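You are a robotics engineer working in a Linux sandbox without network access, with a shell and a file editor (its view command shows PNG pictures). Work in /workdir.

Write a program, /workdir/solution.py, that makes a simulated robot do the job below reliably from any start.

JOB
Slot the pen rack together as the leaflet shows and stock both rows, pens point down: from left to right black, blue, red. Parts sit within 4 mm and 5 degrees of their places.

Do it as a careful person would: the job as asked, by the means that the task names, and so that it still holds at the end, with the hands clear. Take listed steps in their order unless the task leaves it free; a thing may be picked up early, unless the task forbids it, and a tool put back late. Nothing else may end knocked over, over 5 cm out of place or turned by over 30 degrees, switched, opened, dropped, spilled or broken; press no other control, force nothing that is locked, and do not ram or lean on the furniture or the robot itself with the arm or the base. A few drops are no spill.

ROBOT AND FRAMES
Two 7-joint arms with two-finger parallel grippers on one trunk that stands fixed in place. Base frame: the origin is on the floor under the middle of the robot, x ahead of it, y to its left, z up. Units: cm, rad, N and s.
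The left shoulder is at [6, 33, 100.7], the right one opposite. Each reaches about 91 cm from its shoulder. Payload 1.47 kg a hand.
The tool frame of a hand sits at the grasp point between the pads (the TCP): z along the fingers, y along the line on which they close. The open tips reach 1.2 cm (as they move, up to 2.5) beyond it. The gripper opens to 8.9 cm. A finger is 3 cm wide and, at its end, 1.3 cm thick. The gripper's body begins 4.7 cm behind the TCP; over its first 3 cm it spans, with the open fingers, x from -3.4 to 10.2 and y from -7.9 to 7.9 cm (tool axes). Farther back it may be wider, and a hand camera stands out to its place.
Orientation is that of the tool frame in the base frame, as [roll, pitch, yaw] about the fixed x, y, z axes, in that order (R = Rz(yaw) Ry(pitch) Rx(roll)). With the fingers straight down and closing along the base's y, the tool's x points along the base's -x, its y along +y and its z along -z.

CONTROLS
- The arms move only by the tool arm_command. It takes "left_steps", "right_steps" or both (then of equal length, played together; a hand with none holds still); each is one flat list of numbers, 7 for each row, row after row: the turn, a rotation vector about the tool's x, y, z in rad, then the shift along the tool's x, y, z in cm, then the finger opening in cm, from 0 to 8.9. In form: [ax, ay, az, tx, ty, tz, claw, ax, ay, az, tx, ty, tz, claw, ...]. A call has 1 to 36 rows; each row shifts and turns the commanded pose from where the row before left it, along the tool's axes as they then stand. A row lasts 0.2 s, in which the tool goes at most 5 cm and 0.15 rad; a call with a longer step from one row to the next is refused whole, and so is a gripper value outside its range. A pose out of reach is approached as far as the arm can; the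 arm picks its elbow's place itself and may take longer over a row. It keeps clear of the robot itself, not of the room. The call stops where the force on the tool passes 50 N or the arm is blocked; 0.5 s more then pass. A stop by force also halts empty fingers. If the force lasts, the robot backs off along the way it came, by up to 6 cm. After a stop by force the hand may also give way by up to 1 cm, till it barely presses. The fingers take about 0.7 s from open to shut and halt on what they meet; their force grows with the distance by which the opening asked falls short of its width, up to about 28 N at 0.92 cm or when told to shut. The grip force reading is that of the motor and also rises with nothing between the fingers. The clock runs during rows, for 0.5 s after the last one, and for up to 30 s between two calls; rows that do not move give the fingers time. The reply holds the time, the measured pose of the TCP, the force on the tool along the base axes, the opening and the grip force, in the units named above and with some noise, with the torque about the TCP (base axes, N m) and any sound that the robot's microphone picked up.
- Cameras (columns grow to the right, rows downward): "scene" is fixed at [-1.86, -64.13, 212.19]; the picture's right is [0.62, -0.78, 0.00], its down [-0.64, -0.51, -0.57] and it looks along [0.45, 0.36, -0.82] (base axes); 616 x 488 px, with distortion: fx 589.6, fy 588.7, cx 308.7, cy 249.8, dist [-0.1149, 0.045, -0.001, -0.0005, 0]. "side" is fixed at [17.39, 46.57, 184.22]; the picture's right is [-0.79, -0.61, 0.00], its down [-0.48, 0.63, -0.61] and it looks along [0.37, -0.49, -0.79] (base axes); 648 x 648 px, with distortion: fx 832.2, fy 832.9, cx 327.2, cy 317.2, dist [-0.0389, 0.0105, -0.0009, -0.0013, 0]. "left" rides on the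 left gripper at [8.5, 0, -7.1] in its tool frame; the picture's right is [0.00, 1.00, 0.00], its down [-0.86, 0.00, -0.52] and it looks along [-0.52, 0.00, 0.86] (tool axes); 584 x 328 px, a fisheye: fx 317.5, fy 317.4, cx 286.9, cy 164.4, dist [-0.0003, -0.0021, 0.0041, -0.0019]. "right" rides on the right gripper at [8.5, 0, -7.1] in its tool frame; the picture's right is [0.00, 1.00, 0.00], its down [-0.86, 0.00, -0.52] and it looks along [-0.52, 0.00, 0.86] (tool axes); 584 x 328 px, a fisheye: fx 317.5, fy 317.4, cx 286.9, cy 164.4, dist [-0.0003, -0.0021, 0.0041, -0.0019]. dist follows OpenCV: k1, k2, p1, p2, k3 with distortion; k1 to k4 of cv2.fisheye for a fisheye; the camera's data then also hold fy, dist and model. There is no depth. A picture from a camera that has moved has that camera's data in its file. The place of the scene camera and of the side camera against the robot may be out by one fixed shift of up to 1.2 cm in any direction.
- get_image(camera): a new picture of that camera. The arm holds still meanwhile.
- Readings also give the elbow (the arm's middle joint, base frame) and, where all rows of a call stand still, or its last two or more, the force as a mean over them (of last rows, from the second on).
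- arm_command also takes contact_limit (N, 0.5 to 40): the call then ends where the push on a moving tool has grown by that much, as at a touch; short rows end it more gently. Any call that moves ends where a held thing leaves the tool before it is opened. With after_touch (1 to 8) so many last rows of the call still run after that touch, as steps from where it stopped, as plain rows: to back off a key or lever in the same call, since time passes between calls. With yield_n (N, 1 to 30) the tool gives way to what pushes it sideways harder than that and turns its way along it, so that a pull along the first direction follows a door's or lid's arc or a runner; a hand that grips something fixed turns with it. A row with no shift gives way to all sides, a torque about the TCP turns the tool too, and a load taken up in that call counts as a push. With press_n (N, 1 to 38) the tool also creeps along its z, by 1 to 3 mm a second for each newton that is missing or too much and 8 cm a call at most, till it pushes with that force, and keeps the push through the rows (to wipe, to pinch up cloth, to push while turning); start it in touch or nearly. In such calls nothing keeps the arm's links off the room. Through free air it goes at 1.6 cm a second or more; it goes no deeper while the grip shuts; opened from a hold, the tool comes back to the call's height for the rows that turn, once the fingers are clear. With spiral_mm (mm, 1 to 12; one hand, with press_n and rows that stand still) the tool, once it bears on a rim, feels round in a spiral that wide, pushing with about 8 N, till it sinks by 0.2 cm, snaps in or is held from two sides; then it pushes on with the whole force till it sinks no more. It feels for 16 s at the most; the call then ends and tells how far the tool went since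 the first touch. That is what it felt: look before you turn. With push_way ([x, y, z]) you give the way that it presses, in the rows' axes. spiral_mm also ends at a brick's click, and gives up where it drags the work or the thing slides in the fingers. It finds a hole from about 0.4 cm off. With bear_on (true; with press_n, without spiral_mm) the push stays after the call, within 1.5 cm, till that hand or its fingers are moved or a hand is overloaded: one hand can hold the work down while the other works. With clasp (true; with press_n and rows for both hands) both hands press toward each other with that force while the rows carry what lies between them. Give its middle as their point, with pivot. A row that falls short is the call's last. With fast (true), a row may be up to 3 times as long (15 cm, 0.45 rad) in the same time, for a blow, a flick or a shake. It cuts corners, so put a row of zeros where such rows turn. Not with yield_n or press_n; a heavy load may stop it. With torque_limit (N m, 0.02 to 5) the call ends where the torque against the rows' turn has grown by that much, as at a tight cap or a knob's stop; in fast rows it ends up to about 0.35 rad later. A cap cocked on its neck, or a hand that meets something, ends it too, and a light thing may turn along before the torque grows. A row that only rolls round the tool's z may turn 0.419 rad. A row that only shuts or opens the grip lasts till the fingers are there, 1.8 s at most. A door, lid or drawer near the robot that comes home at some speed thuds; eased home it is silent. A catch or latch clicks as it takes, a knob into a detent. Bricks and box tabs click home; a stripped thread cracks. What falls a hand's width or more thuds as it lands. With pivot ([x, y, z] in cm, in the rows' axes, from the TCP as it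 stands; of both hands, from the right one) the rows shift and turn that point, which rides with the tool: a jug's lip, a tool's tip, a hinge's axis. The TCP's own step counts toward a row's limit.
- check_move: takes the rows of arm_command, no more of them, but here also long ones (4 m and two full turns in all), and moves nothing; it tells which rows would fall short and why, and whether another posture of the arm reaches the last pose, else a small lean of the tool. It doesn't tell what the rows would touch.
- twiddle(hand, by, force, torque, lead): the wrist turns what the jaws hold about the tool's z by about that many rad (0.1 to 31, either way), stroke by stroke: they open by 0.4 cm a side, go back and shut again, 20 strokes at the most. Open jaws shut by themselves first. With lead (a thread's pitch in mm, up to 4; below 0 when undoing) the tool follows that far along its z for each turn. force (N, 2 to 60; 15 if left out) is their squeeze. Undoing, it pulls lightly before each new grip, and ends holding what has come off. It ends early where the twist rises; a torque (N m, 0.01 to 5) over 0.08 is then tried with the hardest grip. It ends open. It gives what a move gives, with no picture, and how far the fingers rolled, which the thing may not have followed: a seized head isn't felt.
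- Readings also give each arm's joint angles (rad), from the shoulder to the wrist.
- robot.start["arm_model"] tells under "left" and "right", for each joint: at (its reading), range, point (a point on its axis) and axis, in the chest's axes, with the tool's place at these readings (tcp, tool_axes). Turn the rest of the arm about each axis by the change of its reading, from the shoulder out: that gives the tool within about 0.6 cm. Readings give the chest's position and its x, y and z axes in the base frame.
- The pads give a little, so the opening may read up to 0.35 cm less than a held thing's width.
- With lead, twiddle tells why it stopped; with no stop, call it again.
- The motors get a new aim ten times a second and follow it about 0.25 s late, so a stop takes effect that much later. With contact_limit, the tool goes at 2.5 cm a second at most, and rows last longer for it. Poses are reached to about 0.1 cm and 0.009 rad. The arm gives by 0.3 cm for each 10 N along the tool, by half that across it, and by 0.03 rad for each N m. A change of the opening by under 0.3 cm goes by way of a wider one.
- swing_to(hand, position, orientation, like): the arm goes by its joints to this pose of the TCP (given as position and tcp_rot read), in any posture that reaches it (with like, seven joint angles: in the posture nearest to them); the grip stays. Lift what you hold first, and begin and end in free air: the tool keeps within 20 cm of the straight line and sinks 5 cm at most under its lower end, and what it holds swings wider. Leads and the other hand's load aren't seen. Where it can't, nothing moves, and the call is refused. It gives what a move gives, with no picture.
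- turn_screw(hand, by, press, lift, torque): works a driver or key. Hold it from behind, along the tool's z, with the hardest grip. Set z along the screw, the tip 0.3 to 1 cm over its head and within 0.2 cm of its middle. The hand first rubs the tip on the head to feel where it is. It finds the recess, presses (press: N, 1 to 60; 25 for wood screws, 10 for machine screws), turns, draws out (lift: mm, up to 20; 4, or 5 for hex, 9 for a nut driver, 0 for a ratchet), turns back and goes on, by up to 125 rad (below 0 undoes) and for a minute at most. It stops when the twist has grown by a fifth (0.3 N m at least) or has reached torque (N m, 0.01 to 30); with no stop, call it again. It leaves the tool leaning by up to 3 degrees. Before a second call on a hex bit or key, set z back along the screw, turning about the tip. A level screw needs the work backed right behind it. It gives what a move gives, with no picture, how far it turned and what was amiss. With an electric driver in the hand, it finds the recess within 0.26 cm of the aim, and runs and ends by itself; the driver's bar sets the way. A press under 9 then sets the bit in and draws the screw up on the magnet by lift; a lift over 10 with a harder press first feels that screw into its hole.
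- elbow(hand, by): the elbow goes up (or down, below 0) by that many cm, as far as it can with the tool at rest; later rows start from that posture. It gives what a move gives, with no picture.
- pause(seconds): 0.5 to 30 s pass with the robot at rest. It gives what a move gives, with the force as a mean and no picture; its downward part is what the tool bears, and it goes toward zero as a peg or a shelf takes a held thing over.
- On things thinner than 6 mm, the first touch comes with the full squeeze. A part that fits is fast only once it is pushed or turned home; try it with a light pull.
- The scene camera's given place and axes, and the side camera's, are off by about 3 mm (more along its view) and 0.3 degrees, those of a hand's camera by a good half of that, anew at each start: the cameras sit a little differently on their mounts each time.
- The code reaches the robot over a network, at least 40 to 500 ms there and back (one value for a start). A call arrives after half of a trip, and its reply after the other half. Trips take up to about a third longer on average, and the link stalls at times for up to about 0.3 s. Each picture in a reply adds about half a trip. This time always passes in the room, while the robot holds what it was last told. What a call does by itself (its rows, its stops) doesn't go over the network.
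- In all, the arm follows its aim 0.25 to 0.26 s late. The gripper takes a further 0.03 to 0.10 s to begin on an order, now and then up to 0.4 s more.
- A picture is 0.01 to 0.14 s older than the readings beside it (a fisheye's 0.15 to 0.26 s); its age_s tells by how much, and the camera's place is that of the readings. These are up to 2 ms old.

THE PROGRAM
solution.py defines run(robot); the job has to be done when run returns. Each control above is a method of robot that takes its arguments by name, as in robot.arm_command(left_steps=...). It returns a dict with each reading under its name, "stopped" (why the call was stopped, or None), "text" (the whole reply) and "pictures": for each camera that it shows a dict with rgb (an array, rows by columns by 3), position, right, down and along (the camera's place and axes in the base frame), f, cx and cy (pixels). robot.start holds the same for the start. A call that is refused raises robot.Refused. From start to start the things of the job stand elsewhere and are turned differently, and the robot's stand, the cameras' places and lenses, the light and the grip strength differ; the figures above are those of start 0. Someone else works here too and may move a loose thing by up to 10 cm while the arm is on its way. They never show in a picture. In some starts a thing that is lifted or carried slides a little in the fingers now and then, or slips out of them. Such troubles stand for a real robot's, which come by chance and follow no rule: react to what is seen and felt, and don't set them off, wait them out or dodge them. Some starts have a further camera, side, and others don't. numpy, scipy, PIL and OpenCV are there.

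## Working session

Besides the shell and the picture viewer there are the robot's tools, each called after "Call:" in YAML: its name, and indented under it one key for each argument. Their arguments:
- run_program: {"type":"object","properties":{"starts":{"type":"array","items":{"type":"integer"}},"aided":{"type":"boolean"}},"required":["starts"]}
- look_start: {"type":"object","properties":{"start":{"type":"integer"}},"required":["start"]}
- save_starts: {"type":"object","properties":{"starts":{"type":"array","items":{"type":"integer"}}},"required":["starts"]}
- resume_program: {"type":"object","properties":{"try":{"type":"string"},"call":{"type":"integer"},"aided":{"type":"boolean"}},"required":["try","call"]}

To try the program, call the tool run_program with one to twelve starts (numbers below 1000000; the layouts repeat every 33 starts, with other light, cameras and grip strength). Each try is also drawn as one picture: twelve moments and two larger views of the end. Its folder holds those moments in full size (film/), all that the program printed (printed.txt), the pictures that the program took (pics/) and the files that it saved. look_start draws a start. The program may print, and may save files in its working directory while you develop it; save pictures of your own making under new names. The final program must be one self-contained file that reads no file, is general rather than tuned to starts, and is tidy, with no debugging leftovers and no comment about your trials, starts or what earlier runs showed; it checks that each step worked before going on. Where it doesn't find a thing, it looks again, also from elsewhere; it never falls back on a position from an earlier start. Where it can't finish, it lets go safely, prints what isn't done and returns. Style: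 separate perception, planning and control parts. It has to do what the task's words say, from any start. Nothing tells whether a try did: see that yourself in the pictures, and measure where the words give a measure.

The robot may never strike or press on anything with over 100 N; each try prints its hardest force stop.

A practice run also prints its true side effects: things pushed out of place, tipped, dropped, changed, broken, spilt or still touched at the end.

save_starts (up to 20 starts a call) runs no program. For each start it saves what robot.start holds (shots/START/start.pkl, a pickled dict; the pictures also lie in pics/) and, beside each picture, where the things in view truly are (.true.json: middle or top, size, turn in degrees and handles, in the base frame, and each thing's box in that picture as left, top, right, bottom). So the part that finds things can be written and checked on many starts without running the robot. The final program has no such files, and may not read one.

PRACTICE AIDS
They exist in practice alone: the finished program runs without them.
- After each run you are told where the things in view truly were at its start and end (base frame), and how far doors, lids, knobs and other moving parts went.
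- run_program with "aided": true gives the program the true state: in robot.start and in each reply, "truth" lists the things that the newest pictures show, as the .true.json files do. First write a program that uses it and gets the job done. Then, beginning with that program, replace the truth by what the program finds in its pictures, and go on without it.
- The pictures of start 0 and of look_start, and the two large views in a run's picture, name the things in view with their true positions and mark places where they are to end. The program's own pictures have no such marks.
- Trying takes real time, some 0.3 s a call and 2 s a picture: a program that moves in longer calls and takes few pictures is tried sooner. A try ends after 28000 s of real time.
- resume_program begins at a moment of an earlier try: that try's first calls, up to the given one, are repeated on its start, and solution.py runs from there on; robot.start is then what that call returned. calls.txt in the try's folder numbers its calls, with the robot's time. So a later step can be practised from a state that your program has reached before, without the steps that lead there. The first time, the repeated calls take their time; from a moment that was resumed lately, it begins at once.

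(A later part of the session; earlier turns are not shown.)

```bash
cd /workdir && sed -n 86,106p src/38_scene.py; cat src/50_control* src/55_arms*
```

```text
        return Boxes.joined(thing.boxes for thing in self.things if thing not in without)

    def obstacles(self, *without):
        """What an arm must keep clear of. A pen that leans in the rack gives way as far as upright."""
        return Boxes.joined([self.furniture] + [thing.shape.boxes.placed(thing.expected if thing.seat and thing.shape is PEN else thing.frame)
                                                for thing in self.things if thing not in without])

    def leaning(self, *without):
        """The pens in the rack as they really lean."""
        return Boxes.joined(part.boxes for part in self.carried_by(self.base) if part.shape is PEN and part not in without)

    def risk_at(self, points):
        """How bad it would be to drop a thing from these points."""
        return 4 + np.maximum(points[:, 2] - TABLE_Z, 0) + 2 * np.maximum(12 - look_up(self.inland, points), 0)

    def loose(self, shape=None, colour=None):
        """The parts of a kind, or of all kinds, that are not in the rack."""
        return [thing for thing in self.things if thing.seat is None and (thing.kind == (shape, colour) if shape else thing.shape in SPINS)]

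    def missing(self, shape, colour=None):
        """How many parts of a kind are not accounted for."""
# ======================================================================
# Control: the hands
# ======================================================================

SHOULDERS = {"left": (6.0, 33.0, 0.0), "right": (6.0, -33.0, 0.0)}      # from the chest
BERTH = 2.0                                  # how far the arms keep off each other, unless they pass a part


class Hand:
    """One arm: its latest readings, the pose last commanded, its camera, and the thing it holds and the seat that is for."""

    def __init__(self, robot, name):
        self.robot, self.name, self.other = robot, name, None
        self.side = 1 if name == "left" else -1
        self.shoulder = np.add(robot.start["chest position"], SHOULDERS[name])
        self.load = self.errand = self.tool = None
        self.reserved = Boxes()              # room that the arm is about to need
        self.berth, self.pictures = BERTH, 0
        self.failures = []                   # tool poses at which a grasp has failed
        self.read(robot.start)
        self.aim, self.opening = self.tool, min(self.gap, WIDE_OPEN)
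        picture = robot.start["pictures"][name]
        self.camera = Camera(picture)
        self.camera_offset = (self.tool @ CAMERA)[:3, 3] - picture["position"]      # pictures against readings

    def read(self, reply):
        tool = pose(Rotation.from_euler("xyz", reply[self.name + "_tcp_rot"]).as_matrix(), reply[self.name + "_position"])
        if self.load is not None:
            self.load.frame = squared(tool @ self.load_in_tool)
        self.tool, self.gap, self.force = tool, reply[self.name + "_finger_gap"], np.array(reply[self.name + "_contact_force"])
        self.joints, self.elbow = np.array(reply[self.name + "_joint angles"]), np.array(reply[self.name + "_elbow"])

    @property
    def load_in_tool(self):
        return inverse(self.tool) @ self.load.frame

    def call(self, control, **arguments):
        try:
            reply = getattr(self.robot, control)(**arguments)
        except self.robot.Refused as refusal:
            raise Trouble(f"the {self.name} arm refused a move: {refusal}") from None
        self.read(reply)
        self.other.read(reply)
        return reply

    def body(self, sag=0.0):
        """The arm with its load, which may hang lower by the sag."""
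        load = self.load and self.load.shape.boxes.placed(self.load_in_tool).swept(-sag * self.tool[2, :3])
        return Body(self.shoulder, self.gap, load)

    def boxes(self, margin=0.0):
        """The arm and the hand as they stand, without what the hand holds."""
        return Body(self.shoulder, self.gap, margin=margin).boxes(self.tool, self.elbow)

    def let_go(self):
        """Note that the held thing is no longer in the fingers."""
        thing, self.load = self.load, None
        thing.grasp, thing.astray = None, True
        return thing

    def take_hold(self, part, grasp, frame):
        """Note that the fingers have closed on a part that stood at a pose; the pads have centred it between them."""
        offset = as_twist(inverse(self.tool @ grasp.pinch) @ frame @ grasp.tool @ grasp.pinch) * [1, 0, 1, 0, 1, 0]
        part.frame = self.tool @ grasp.pinch @ as_frame(offset) @ inverse(grasp.tool @ grasp.pinch)
        part.carrier, part.grasp, part.astray, self.load = None, grasp, False, part

    def tool_for(self, frame):
        """The tool pose that puts the held thing at a pose."""
        return frame @ inverse(self.load_in_tool)

    def rows(self, poses):
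        """The argument that takes the hand from the first pose through the others."""
        twists = [as_twist(inverse(a) @ b) for a, b in zip(poses, poses[1:])]
        return {self.name + "_steps": [float(value) for twist in twists for value in (*twist[3:], *twist[:3], self.opening)]}

    def can_pass(self, corners):
        return "would fall short" not in self.robot.check_move(**self.rows([self.aim] + corners))["text"]

    def send(self, poses, **options):
        """Play one row to each pose; returns why the arm stopped early, or None."""
        for first in range(0, len(poses), 36):
            path = [self.aim] + poses[first:first + 36]
            stopped, self.aim = self.call("arm_command", **self.rows(path), **options)["stopped"], path[-1]
            if stopped:                      # the commanded pose stays on its line, as far along as the tool got
                along = np.concatenate([line(a, b, 0.02, 0.2) for a, b in zip(path, path[1:])])
                self.aim = min(along, key=lambda frame: gap_between(frame, self.tool) @ np.array([1, 0.02]))
            if self.load is not None and (self.gap < self.load.grasp.width - 0.35 or "left the tool" in (stopped or "")):
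                lost = self.let_go()
                raise Trouble(f"the {lost.name} has left the {self.name} hand")
            if stopped:
                return stopped
        return None

    def through(self, corners, step, degrees=7.5, rests=1):
        """Row poses along straight legs through the corners, resting at each."""
        poses = [self.aim]
        for corner in corners:
            poses += list(line(poses[-1], corner, step, degrees)[1:]) + [corner] * rests
        return poses[1:]

    def go(self, *corners, step=3.0):
        """Move through free air and come to rest."""
        stopped = self.send(self.through(corners, step) + [corners[-1]])
        if stopped:
            raise Trouble(f"the {self.name} arm {stopped}")
        if gap_between(self.tool, self.aim)[0] > 2.0:
            self.aim = self.tool
            raise Trouble(f"the {self.name} arm fell short of its goal")

    def feel(self, *corners, limit=3.0, step=0.15):
        """Move slowly and stop at a touch; returns whether there was one."""
        return bool(self.send(self.through(corners, step, 1.5, rests=0), contact_limit=limit))

    def trim(self, share):
        """Take it that a share of the gap between the commanded and the measured pose will last."""
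        miss = as_twist(inverse(self.aim) @ self.tool)
        note('trim', self.tool[:3, 3] - self.aim[:3, 3], np.degrees(self.aim[:3, :3] @ miss[3:]))
        self.aim = self.aim @ as_frame(share * miss)

    def settle(self, *corners, rounds=1):
        """Creep to a nearby pose; each round averages more of the arm's error away."""
        for done in range(rounds):
            self.go(*corners[-1 if done else 0:], step=0.6)
            self.trim(0.35 if rounds == 1 else 0.8 / (done + 1))

    def grip(self, opening):
        self.opening = opening
        self.send([self.aim])

    def swing(self, target):
        """Go to a pose by the joints, into the elbow-up posture."""
        posture, way = Posture(self.shoulder, target[None]), target[:3, 3] - self.shoulder
        like = [-self.side * math.atan2(way[1], way[0]), 0.3, 0.0, 1.6, -self.side * posture.twist[0], posture.flex[0],
                self.side * posture.roll[0]]
        reply = self.call("swing_to", hand=self.name, position=target[:3, 3].tolist(), like=[float(angle) for angle in like],
                          orientation=Rotation.from_matrix(target[:3, :3]).as_euler("xyz").tolist())
        self.aim = self.tool if reply["stopped"] else target
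        if reply["stopped"]:
            raise Trouble(f"the {self.name} arm {reply['stopped']}")

    def look(self):
        picture, self.pictures = self.robot.get_image(camera=self.name)["pictures"][self.name], self.pictures + 1
        blocked = [hand.boxes(0.1) for hand in (self, self.other)]
        if self.load is not None and self.load.shape is PEN and self.load.grasp.regular:      # seen end on, it tells nothing sure
            blocked.append(self.load.boxes.grown(0.2))
        return View(self.camera, moved(camera_pose(picture), self.camera_offset), Boxes.joined(blocked), picture["rgb"])


# ======================================================================
# Control: getting about
# ======================================================================

class Arms:
    """Moves both hands among the things of the scene."""

    def __init__(self, robot, scene):
        self.scene, self.hands = scene, (Hand(robot, "left"), Hand(robot, "right"))
        self.hands[0].other, self.hands[1].other = self.hands[::-1]

    @property
    def loaded(self):
        """The hand that holds a part, or None."""
        return next((hand for hand in self.hands if hand.load is not None), None)

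    def nearest(self, thing):
        return min(self.hands, key=lambda hand: np.linalg.norm(thing.middle - hand.shoulder))

    def obstacles(self, hand):
        return Boxes.joined([self.scene.obstacles(hand.load), hand.other.boxes().grown(hand.other.berth), hand.other.reserved])

    def route(self, hand, goal):
        """A load stays low over the work place, away from the table's edges, and with room under it to slide."""
        obstacles, area = self.obstacles(hand), np.array([stand.middle for stand in self.scene.stands.values()])
        for sag, margins in ((SLIDE, (1.5, 0.8)), (SLIDE / 2, (0.8,)), (0, (0.8, 0.3))) if hand.load else ():
            router, hanging = Router(hand.body(sag), hand.aim, goal, obstacles), hand.tool[2, 3] - hand.load.boxes.lowest
            with contextlib.suppress(Blocked):
                return router.improve(*router.search(margins, area), lambda points: self.scene.risk_at(points - hanging * Z))
            note('no route with sag', sag)
        return Router(hand.body(), hand.aim, goal, obstacles).search((3.0, 1.8, 0.8, 0.3))[0]

    def travel(self, hand, goal):
        route = self.route(hand, goal)
        if not hand.can_pass(route):
            raise Blocked(f"the {hand.name} arm cannot follow its route")
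        hand.go(*route, step=4.5 if hand.load is None else 2.5)
        hand.trim(0.7)
        note(hand.name[0], 'travel', len(route), rpy(hand.tool), 'q', hand.joints)

    def above(self, hand, tool, most=SLIDE + 0.8):
        """The pose as far over a tool pose, up to a limit, as the hand can go straight."""
        steps = np.array([moved(tool, up * Z) for up in np.linspace(0, most, 7)])
        room = hand.body().assess(steps, self.obstacles(hand), 0.3)[0]
        return steps[max(0, np.cumprod(room > min(room[0] - 0.15, 0.3)).sum() - 1)]

    def park(self, hand, yielding=True):
        """Take a hand up and back, and its elbow to the top; if the other arm is in the way, that goes first."""
        home = hand_pose((41, hand.side * 42, 111), 0)
        try:
            if gap_between(hand.aim, home)[0] > 1.0:
                self.travel(hand, home)
        except Blocked:
            if not yielding:
                raise
            self.park(hand.other, False)
            self.travel(hand, home)
        if abs(hand.joints[2]) > 0.3 and hand.load is None:
            hand.swing(home)
            note('swung', hand.joints)

    def wake(self, hand):
        """Bring a hand from wherever it starts to above the table."""
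        hand.opening = WIDE_OPEN
        above = moved(hand.aim, max(0, 111 - hand.aim[2, 3]) * Z)
        hand.go(above, pose(above[:3, :3], (50, hand.side * 30, 111)), step=4.5)
        hand.swing(hand_pose((63, hand.side * 19, 108), 0, 25))

    def withdraw(self, hand):
        """After trouble, take a hand gently straight up until it is clear of everything."""
        if hand.load is None and hand.opening == 0:
            hand.grip(hand.gap + 0.3)
        steps = np.array([moved(hand.aim, up * Z) for up in np.arange(0, 9, 0.5)])
        room = hand.body().assess(steps, self.obstacles(hand), 0.1)[0]
        target = steps[np.minimum(room, 1.0).argmax()]
        if gap_between(hand.aim, target)[0] > 0.1:
            hand.feel(target, limit=8.0, step=0.3)


# ======================================================================
# Control: looking
# ======================================================================

SUSPECT, FOUND = 0.35, 0.55                  # the support that a missing part must have before a close look, and after it
MOST_SEARCHES = 3                            # in vain, for one kind of part


class Eyes:
    """Takes the hands' cameras to where they tell most, and keeps the scene up to date."""

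    def __init__(self, arms):
        self.arms, self.scene, self.hands = arms, arms.scene, arms.hands
        self.acquainted, self.sought_in_vain = False, []

    def overview(self, thorough):
        """Pictures of the whole work place, each time from a little elsewhere; a loaded hand joins in only to be thorough."""
        views = []
        for hand in self.hands:
            if hand.load is not None and not thorough:
                views.append(hand.look())
                continue
            for x, y, azimuth, tilt in ((63, 19, 0, 25), (68, 31, -25, 48)):
                offset = RANDOM.uniform((-3, -1, 0), (1, 3, 3)) * (hand.pictures > 1) + 3 * Z * (hand.load is not None)
                with contextlib.suppress(Blocked):
                    self.arms.travel(hand, hand_pose(((x, y, 108) + offset) * [1, hand.side, 1], hand.side * azimuth, tilt))
                    if hand.load is None and hand.opening < WIDE_OPEN:
                        hand.grip(WIDE_OPEN)
                views.append(hand.look())
        return views

    def inspect(self, hand, things, count=1, known=(), with_mount=False, lowest=91.0):
        """Pictures from the places where the hand's camera adds most to what the known views tell about the things."""
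        targets, views = {thing: Boxes.joined([self.scene.boxes(thing), hand.other.boxes()]) for thing in things}, []
        for _ in range(count):
            options = plan_viewpoints(hand.body(), hand.camera, hand.aim, targets, [*known, *views], self.arms.obstacles(hand), with_mount, lowest)
            for option in options[:12]:
                with contextlib.suppress(Blocked):
                    self.arms.travel(hand, option)
                    break
                note('blocked', rpy(option))
            views.append(hand.look())
        return views

    def look_around(self, hands, things, count=2, known=(), **options):
        """Pictures of things by each of some hands in turn, with the other one out of the way."""
        views = []
        for hand in hands:
            self.arms.park(hand.other)
            views += self.inspect(hand, things, count, [*known, *views], **options)
        return views

    def survey(self, thorough):
        """Find out anew how everything stands."""
        views = self.overview(thorough)
        self.scene.survey(views)
        if not self.acquainted:
            self.get_acquainted(views)
        if self.arms.loaded is None:
            self.verify(self.scene.carried_by(self.scene.base), views)
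            self.scene.strike_off([part for part in self.scene.loose() if self.scene.missing(*part.kind) < 0])      # of a wrong colour
            for kind in dict.fromkeys(seat.kind for seat in SEATS):
                while self.scene.missing(*kind) > 0 and self.sought_in_vain.count(kind) < MOST_SEARCHES:
                    if not self.search(kind, views):
                        self.sought_in_vain.append(kind)
                        break

    def get_acquainted(self, views):
        """Find the parts where they are laid out, and how the cameras sit."""
        stores = [self.scene.stands[HOLDER], self.scene.stands[PEN_BLOCK]]
        self.scene.find_plates(views)
        for stand in stores:
            self.scene.take_stock(stand, views)
        close = [view for hand in self.hands for view in self.look_around([hand], [self.scene.base], 3, with_mount=True)]
        self.scene.calibrate(views + close)
        for stand in stores:
            closer = views + self.look_around([self.arms.nearest(stand)], self.scene.carried_by(stand) or [stand], 2, views)
            self.scene.take_stock(stand, closer)
            self.scene.confirm(stand, closer)
        self.acquainted = True

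    def search(self, kind, overview):
        """Look for a missing part from ever more places; a find counts once it has had a close look."""
        fallen = let_fall(kind[0], self.scene.last_known(*kind), self.scene.boxes())
        places, looked_at, close = [Thing(kind[0], fallen, astray=True), *self.scene.stands.values()], [], []
        for _ in range(9):
            views = overview + close[-6:]
            part, support = self.scene.seek(*kind, views, [thing for thing in looked_at[-2:] if thing.astray])
            distances = [np.linalg.norm(part.middle - thing.middle) for thing in looked_at if part is not None and thing.astray]
            if support > FOUND and min(distances[-2:], default=np.inf) < 3.0:
                self.scene.enter(part, views)
                return True
            if support > FOUND or (support > SUSPECT and min(distances, default=np.inf) > 1.0):
                places.insert(0, part)
            if not places:
                break
            looked_at.append(places.pop(0))
            hands = self.hands if looked_at[-1] is self.scene.base else [self.arms.nearest(looked_at[-1])]
            close += self.look_around(hands, looked_at[-1:], 2, views, lowest=94.0)
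        return False

    def verify(self, parts, views):
        """Whether parts sit in the rack, from the top down. One that fails a closer look too is struck off, unless it bears others."""
        amiss = []
        for part in sorted(parts, key=lambda part: -SEATS.index(part.seat)):
            if self.scene.is_home(part, views) or self.scene.bears(part):
                continue
            closer = self.look_around(self.hands, [part], lowest=94.0)
            if self.scene.measure_rack(closer) and not self.scene.is_home(part, closer):
                amiss.append(part.seat)
                part.dislodge()
                self.scene.strike_off([part])
        return amiss
```

```bash
cd /workdir && cat src/40_body* src/45_plan* src/47_order*
```

```text
# ======================================================================
# Planning: the robot's own body
# ======================================================================

UPPER_ARM, FOREARM, FOREARM_KINK = 29.77, 35.12, math.radians(12.75)
WRIST_BACK, WRIST_ASIDE = 24.7, 7.6          # from the TCP back along the tool, then aside to the wrist
CAMERA = pose(Rotation.from_matrix([[0, -0.8563, -0.5165], [1, 0, 0], [0, -0.5165, 0.8563]]).as_matrix(), (8.5, 0, -7.1))
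WIDE_OPEN, FINGER = 8.9, 1.21                # widest opening, thickness of a fingertip


def fingertip(gap):
    """How far the tips reach beyond the TCP at an opening."""
    return float(np.interp(gap, [0, 2, 4.5, 6.5, WIDE_OPEN], [2.44, 2.5, 2.34, 1.98, 1.24]))


def finger_boxes(gap):
    """Both fingers: tip, shank and knuckle."""
    tip, face = fingertip(gap), gap / 2
    knuckle = np.interp(gap, [0.5, 2.4, 6.0, WIDE_OPEN], [-1.1, -1.4, -2.2, -3.4])
    steps = ((FINGER, tip - 1.0, tip), (1.6, knuckle, tip - 1.0), (min(4.1, 8.0 - face), -11.0, knuckle))
    return Boxes.spanning(*[(-1.5, 1.5, side * face, side * (face + thickness), back, front)
                            for thickness, back, front in steps for side in (1, -1)])


PALM = Boxes.spanning((-3.7, 3.7, -5.2, 5.2, -15, -4.7),         # housing
                      (3.7, 11.1, -1.4, 1.4, -16, -6.3),         # camera on its stalk
                      (-6.6, -3.7, -2.0, 2.0, -14.5, -7.7),      # motor
                      (-4.4, 4.4, -4.4, 4.4, -30, -15))          # last link


class Posture:
    """How an arm stands for each of a stack of tool poses, with its elbow turned toward a direction."""

    def __init__(self, shoulder, poses, toward=Z):
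        axis = poses[:, :3, 2]
        corner = poses[:, :3, 3] - WRIST_BACK * axis
        forearm = unit(corner - shoulder)
        for _ in range(7):
            aside = unit(forearm - dot(forearm, axis) * axis)
            wrist = corner - WRIST_ASIDE * aside
            span = np.linalg.norm(wrist - shoulder, axis=1, keepdims=True)
            out = (wrist - shoulder) / span
            up = unit(toward - dot(out, toward) * out)
            drop = np.arccos(np.clip((FOREARM ** 2 + span ** 2 - UPPER_ARM ** 2) / (2 * FOREARM * span), -1, 1))
            cosine, sine = np.cos(drop + FOREARM_KINK), np.sin(drop + FOREARM_KINK)
            forearm, above = cosine * out - sine * up, sine * out + cosine * up
        bend = unit(axis - dot(axis, forearm) * forearm)
        elbow = wrist - FOREARM * (np.cos(drop) * out - np.sin(drop) * up)
        self.spare = UPPER_ARM + FOREARM - span[:, 0]
        self.twist = np.arctan2(dot(np.cross(-above, bend), forearm), dot(-above, bend))[:, 0]
        self.flex = np.arccos(np.clip(dot(forearm, axis), -1, 1))[:, 0]
        self.roll = np.arctan2(dot(aside, poses[:, :3, 1]), dot(aside, poses[:, :3, 0]))[:, 0]
        self.frames = np.stack([frames_from(aside, axis, (corner + wrist) / 2),         # the wrist, and its taper toward the hand
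                                frames_from(0.8 * aside + 0.6 * axis, 0.8 * axis - 0.6 * aside, wrist + 0.6 * aside + 5.8 * axis),
                                frames_from(above, forearm, wrist - 16 * forearm),
                                frames_from(np.cross(out, up), unit(elbow - shoulder), (shoulder + 2 * elbow) / 3)], 1)
        self.halves = np.array([(8.0, 6.0, 4.8), (5.0, 4.8, 2.3), (5.5, 6.0, 20.0), (6.5, 6.5, 15.0)])
        radius = dot(elbow - shoulder, up)       # the arm may swing its elbow outward of where it is expected
        self.swung = frames_from(up, out, elbow - 0.3 * radius * up + (0.7 * radius + 6) * np.sign(shoulder[1]) * np.cross(up, out))

    @property
    def ease(self):
        """Up to 0.6 for a posture that is neither stretched nor twisted."""
        return (0.2 * np.minimum(self.spare, 3) - 0.3 * np.maximum(1.3 - self.spare, 0) - 0.1 * abs(self.roll)
                - np.maximum(0.7 - self.flex, 0))

    def feasible(self, spare=0.6):
        """Within reach, and with the wrist's joints well inside their ranges."""
        return ((self.spare > spare) & (self.spare < 40) & (self.flex > 0.3) & (self.flex < 2.6)
                & (abs(self.twist) < 2.0) & (abs(self.roll) < 2.75))


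class Body:
    """One arm with its hand and whatever the hand carries, as boxes."""

    def __init__(self, shoulder, gap, load=None, margin=0.0):
        self.shoulder = shoulder
        self.hand = Boxes.joined([finger_boxes(gap).grown(margin), PALM.grown(0.3)] + ([] if load is None else [load]))

    def boxes(self, tool, elbow):
        posture = Posture(self.shoulder, tool[None], elbow - self.shoulder)
        return Boxes.joined([self.hand.placed(tool), Boxes(posture.frames[0], posture.halves)])

    def rooms(self, poses, obstacles):
        """The room around each of the body's boxes at each pose, and the postures."""
        posture = Posture(self.shoulder, poses)
        frames = np.concatenate([poses[:, None] @ self.hand.frames, posture.frames, posture.swung[:, None]], 1)
        return obstacles.gaps(frames, np.vstack([self.hand.halves, posture.halves + 0.7, (10, 7, 8)])), posture

    def assess(self, poses, obstacles, spare=0.6):
        """The room around the body at each pose, -inf where the arm cannot go, and the postures."""
        poses = np.reshape(poses, (-1, 4, 4))
        posture, room = Posture(self.shoulder, poses), np.full(len(poses), -np.inf)
        fine = posture.feasible(spare)
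        room[fine] = self.rooms(poses[fine], obstacles)[0].min(1)
        return room, posture


# ======================================================================
# Planning: routes and viewpoints
# ======================================================================

SLIDE = 1.8                                  # how far a carried thing may slide down in the fingers unnoticed


def landmarks(body, start, goal):
    """The ends of a way, and tool poses through which it might lead."""
    nodes = [start, goal]
    for end in (start, goal):
        inward = unit((body.shoulder - end[:3, 3]) * [1, 1, 0])
        for up, back in itertools.product((3, 7, 12, 18), (0, 4, 10)):
            nodes.append(moved(end, up * Z + back * inward))
        for way, far in itertools.product((-end[:3, 2], inward, np.sign(body.shoulder[1]) * Y), (5, 12)):
            nodes.append(moved(end, far * way))
        for height, back, swivel in itertools.product((97, 106), (0, 8), (-110, -55, 0, 55, 110)):
            place = end[:3, 3] + back * inward
            lean = spin(np.cross(Z, inward), 15)
            nodes.append(shift(place[0], place[1], height) @ lean @ hand_pose((0, 0, 0), heading(-inward) + swivel))
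    for share, height in itertools.product((0.3, 0.5, 0.7), (95, 100, 106)):
        for end in (start, goal, line(start, goal, 1e3, 90)[1]):
            nodes.append(moved(end, np.append((start * (1 - share) + goal * share)[:2, 3], height) - end[:3, 3]))
    return np.array(nodes)


class Router:
    """Finds the corner poses of a way from a start to a goal."""

    def __init__(self, body, start, goal, obstacles):
        self.body, self.ends, self.obstacles = body, np.array([start, goal]), obstacles
        self.end_rooms, posture = body.rooms(self.ends, obstacles)
        self.cramped = not posture.feasible(0.1)[0]

    def room_on(self, a, b):
        """The least room on a straight leg; near the ends of the way, each box may be as tight as it is there."""
        poses = line(a, b, 1.0, 4.0)
        rooms, posture = self.body.rooms(poses, self.obstacles)
        away = np.linalg.norm(poses[:, :3, 3] - self.ends[:, None, :3, 3], axis=2)
        if not (posture.feasible(0.1) | (self.cramped & (away[0] < 3))).all():
            return -np.inf
        allowed = (self.end_rooms[:, None] - 0.1 + 0.2 * np.maximum(away - 3, 0)[..., None]).min(0)
        return rooms[rooms < allowed].min(initial=np.inf)

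    def search(self, margins, area=None):
        """A short way with the first margin of room that can be had, and that margin. The area is a set of points to stay among."""
        nodes = landmarks(self.body, *self.ends)
        if area is not None:
            spots = np.vstack([area, self.ends[:, :3, 3]])[:, :2]
            nodes = nodes[((nodes[:, :2, 3] > spots.min(0) - 4.1) & (nodes[:, :2, 3] < spots.max(0) + 4.1)).all(1)]
        rooms, posture = self.body.assess(nodes, self.obstacles, 0.1)
        angles = angles_between(nodes, nodes)
        lengths = np.hypot(np.linalg.norm(nodes[:, None, :3, 3] - nodes[:, :3, 3], axis=2), 0.3 * angles) + 6
        direct = (angles < 150) & (abs(posture.roll - posture.roll[:, None]) < 2.6)      # not round the wrist's end stop
        room_on = functools.cache(lambda a, b: self.room_on(nodes[a], nodes[b]))
        for margin in margins if rooms[1] > -0.7 else ():
            usable = (rooms >= min(margin, max(0.0, rooms[:2].min()))) | (np.arange(len(nodes)) < 2)
            costs = np.where(usable & usable[:, None] & direct, lengths, 0)
            for _ in range(1200):
                before, path = dijkstra(costs, indices=0, return_predecessors=True)[1], [1]
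                while before[path[0]] >= 0:
                    path.insert(0, before[path[0]])
                if path[0] != 0:
                    break
                blocked = next((leg for leg in sorted(map(sorted, zip(path, path[1:]))) if room_on(*leg) < margin), None)
                if blocked is None:
                    return list(nodes[path[1:]]), margin
                costs[blocked, blocked[::-1]] = 0
        raise Blocked("there is no free way for the arm")

    def improve(self, corners, margin, risk):
        """Shift corners at random, keeping each change that leaves the way free and lowers the risk summed along it."""
        def price(*poses):
            legs = [(np.linspace(a[:3, 3], b[:3, 3], 5), gap_between(a, b)) for a, b in zip(poses, poses[1:])]
            return sum(risk(points).mean() * math.hypot(distance, 0.3 * angle) for points, (distance, angle) in legs)

        path = [self.ends[0]] + corners
        for spread in np.linspace(4.0, 0.8, 240) if len(path) > 2 else ():
            index = RANDOM.integers(1, len(path) - 1)
            before, old, after = path[index - 1:index + 2]
            between = line(before, after, 1e3, 15)
            new = pose(RANDOM.choice([old, RANDOM.choice(between)])[:3, :3], old[:3, 3] + spread * RANDOM.normal(size=3))
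            if price(before, new, after) < price(before, old, after) and self.room_on(before, new) >= margin <= self.room_on(new, after):
                path[index] = new
        return path[1:]


def view_information(view, thing, others, with_mount):
    """What a picture from a view tells about the thing's pose, and about the camera's mount."""
    outline = Outline(view, thing.shape, thing.frame, others, stride=3)
    world, _, slopes = outline.linearise(thing.frame)
    rows = np.hstack([twist_slopes(world, slopes, thing.doubt[1])] + [-twist_slopes(world, slopes, view.pose)] * with_mount)
    return 3 * rows.T @ (rows * outline.weight[:, None])


def plan_viewpoints(body, camera, tool, targets, views, obstacles, with_mount, lowest):
    """Tool poses, best first, from which a hand's camera adds most to what the views tell about the targets.

    The targets map each thing to the boxes that may hide it.
    """
    centre, size = np.mean([thing.boxes.frames[:, :3, 3].mean(0) for thing in targets], 0), 6000
    outward = unit(RANDOM.normal(size=(size, 3)))
    outward[:, 2] = 0.25 + abs(outward[:, 2])
    eyes = centre + unit(outward) * (15 + np.minimum(RANDOM.exponential(10, (size, 1)), 35))
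    along = unit(unit(centre - eyes) + 0.13 * RANDOM.normal(size=(size, 3)))
    tools = frames_from(unit(np.cross(along, RANDOM.normal(size=(size, 3)))), along, eyes) @ inverse(CAMERA)
    posture = Posture(body.shoulder, tools)
    easy = posture.feasible(2.0) & (abs(posture.roll) < 2.3) & (abs(posture.twist) < 1.5)
    tools = tools[easy & (tools[:, 2, 2] < -0.3) & (tools[:, 2, 3] > lowest)][:1200]
    tools = tools[body.assess(tools, obstacles)[0] > 2.0][:130]
    doubts = np.array([gap_between(tool, option) @ np.array([0.01, 0.004]) for option in tools])
    for thing, others in targets.items():
        known = np.diag(np.concatenate([thing.doubt[0]] + [MOUNT_SPREAD] * with_mount) ** -2.0)
        known = known + sum(view_information(view, thing, others, with_mount) for view in views)
        floor = np.diag(np.tile(np.repeat([0.012, 0.0008], 3), 1 + with_mount) ** 2)      # no picture does better
        for index, option in enumerate(tools):
            gain = view_information(View(camera, option @ CAMERA, body.hand.placed(option)), thing, others, with_mount)
            doubts[index] += np.linalg.slogdet(np.linalg.inv(known + gain) + floor)[1] * (1 + (thing.grasp is not None))
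    return tools[np.argsort(doubts)]


# ======================================================================
# Planning: what to take next
# ======================================================================

HANDY = 0.4                                  # the least rating of a transfer that can be relied on


class Planner:
    """Decides which part is taken next, by which hand, and where it goes."""

    def __init__(self, scene, hands):
        self.scene, self.hands = scene, hands

    def best_transfer(self, parts, goals, drop, extra=Boxes(), without=()):
        return max((plan_transfer(hand, part, goals, drop, Boxes.joined([extra, self.scene.obstacles(part, *without)]))
                    for part in parts for hand in self.hands), key=lambda transfer: transfer.rating)

    def regular_transfer(self, parts, goals, drop):
        """The best transfer, clear of leaning pens if that can be had."""
        best = self.best_transfer(parts, goals, drop, self.scene.leaning(*parts))
        return self.best_transfer(parts, goals, drop) if best.rating < -1 else best

    def any_transfer(self, parts, goals, drop):
        """The best transfer, or where that is poor a better way for the hands to get hold of one of the parts."""
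        best = self.regular_transfer(parts, goals, drop)
        rescues = [plan_rescue(hand, part, self.scene.obstacles(part)) for part in parts for hand in self.hands
                   if best.rating < (0 if part.astray else -1)]
        return max([best] + rescues, key=lambda transfer: transfer.rating)

    def goal_for(self, hand, goals, costs, drop):
        """The goal that suits the part in a hand best, clear of leaning pens if that can be had, or None."""
        options = (best_goal(hand, goals, costs, drop, Boxes.joined([extra, self.scene.obstacles(hand.load)]))
                   for extra in (self.scene.leaning(), Boxes()))
        return next((goal for goal in options if goal is not None), None)

    def standing_sides(self):
        """The room that the side panels will take, with their play."""
        return Boxes.joined(SIDE.boxes.placed(self.scene.home(seat)) for seat in STEPS[0]).grown(0.2)

    def handy_places(self, plate, least=-np.inf):
        """Places on the bare table from which a plate can go to either seat once the side panels stand, and their costs."""
        places, grasps = self.scene.bare_places(), GRASPS[PLATE]
        later, ratings = Boxes.joined([self.standing_sides(), self.scene.obstacles(plate)]), np.full(len(places), -np.inf)
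        for hand in self.hands if len(places) else ():
            placing = np.min([rate_strokes(hand, grasps, with_spins(PLATE, [self.scene.home(seat)]), seat.hover, later).max(1)
                              for seat in STEPS[1]], 0) / 2 - [grasp.cost for grasp in grasps]
            easy = np.argsort(-placing)[:12:3]
            taking = rate_strokes(hand, [grasps[index] for index in easy], with_spins(PLATE, places), RISE[PLATE], later)
            ratings = np.maximum(ratings, (taking / 2 + placing[easy, None]).reshape(len(easy), -1, 2).max((0, 2)))
        costs = sum(np.linalg.norm(places[:, :3, 3] - thing.middle, axis=1) for thing in (self.scene.base, plate)) / 70 - ratings
        bar = max(least, min(HANDY + 0.15, ratings.max(initial=-np.inf) - 0.1))
        best = [index for index in np.argsort(costs) if ratings[index] > bar][:250]
        return places[best], costs[best]

    def destination(self, part, seat):
        """The goals for a part that is meant for a seat or else for the table, their costs, and the height to come down from."""
        if seat is not None:
            return [self.scene.home(seat)], [0.0], seat.hover
        places, costs = self.handy_places(part)
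        if not len(places):
            raise Trouble(f"there is no room on the table for the {part.name}")
        return places, costs, RISE[PLATE]

    def plate_to_stage(self):
        """A transfer to a handier place for a plate that lies astray or that the side panels would put out of reach, or None."""
        for plate in sorted(self.scene.loose(PLATE), key=lambda plate: (not plate.astray, -plate.frame[0, 3])):
            rating = -np.inf if plate.astray else min(
                self.best_transfer([plate], [self.scene.home(seat)], seat.hover, self.standing_sides(), self.scene.loose(SIDE)).rating
                for seat in STEPS[1])
            note('later', rpy(plate.frame), round(rating, 2))
            places = self.handy_places(plate, max(rating, HANDY) + 0.15 if rating > -np.inf else rating)[0] if rating < HANDY else ()
            if len(places):
                transfer = (self.any_transfer if plate.astray else self.best_transfer)([plate], places, RISE[PLATE])
                if transfer.rating > rating:
                    return transfer
        return None

    def next_transfer(self):
        """The transfer to make and the seat that it is for: plates that must make way, then strays, then for the hardest seat."""
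        seats, options = self.scene.open_seats(), []
        staging = self.plate_to_stage() if seats == STEPS[0] else None
        if staging is not None:
            return staging, None
        for seat in seats:
            parts = self.scene.loose(*seat.kind)
            transfers = [self.any_transfer(some, [self.scene.home(seat)], seat.hover)
                         for some in ([part for part in parts if part.astray is astray] for astray in (True, False)) if some]
            transfers = [transfer for transfer in transfers if transfer.rating > -np.inf]
            if transfers:
                options.append(((not transfers[0].part.astray, transfers[-1].rating), transfers[0], seat))
        if not options:
            raise Trouble(f"no part for the {seats[0].name} is to be seen within reach")
        return min(options, key=lambda option: option[0])[1:]
```

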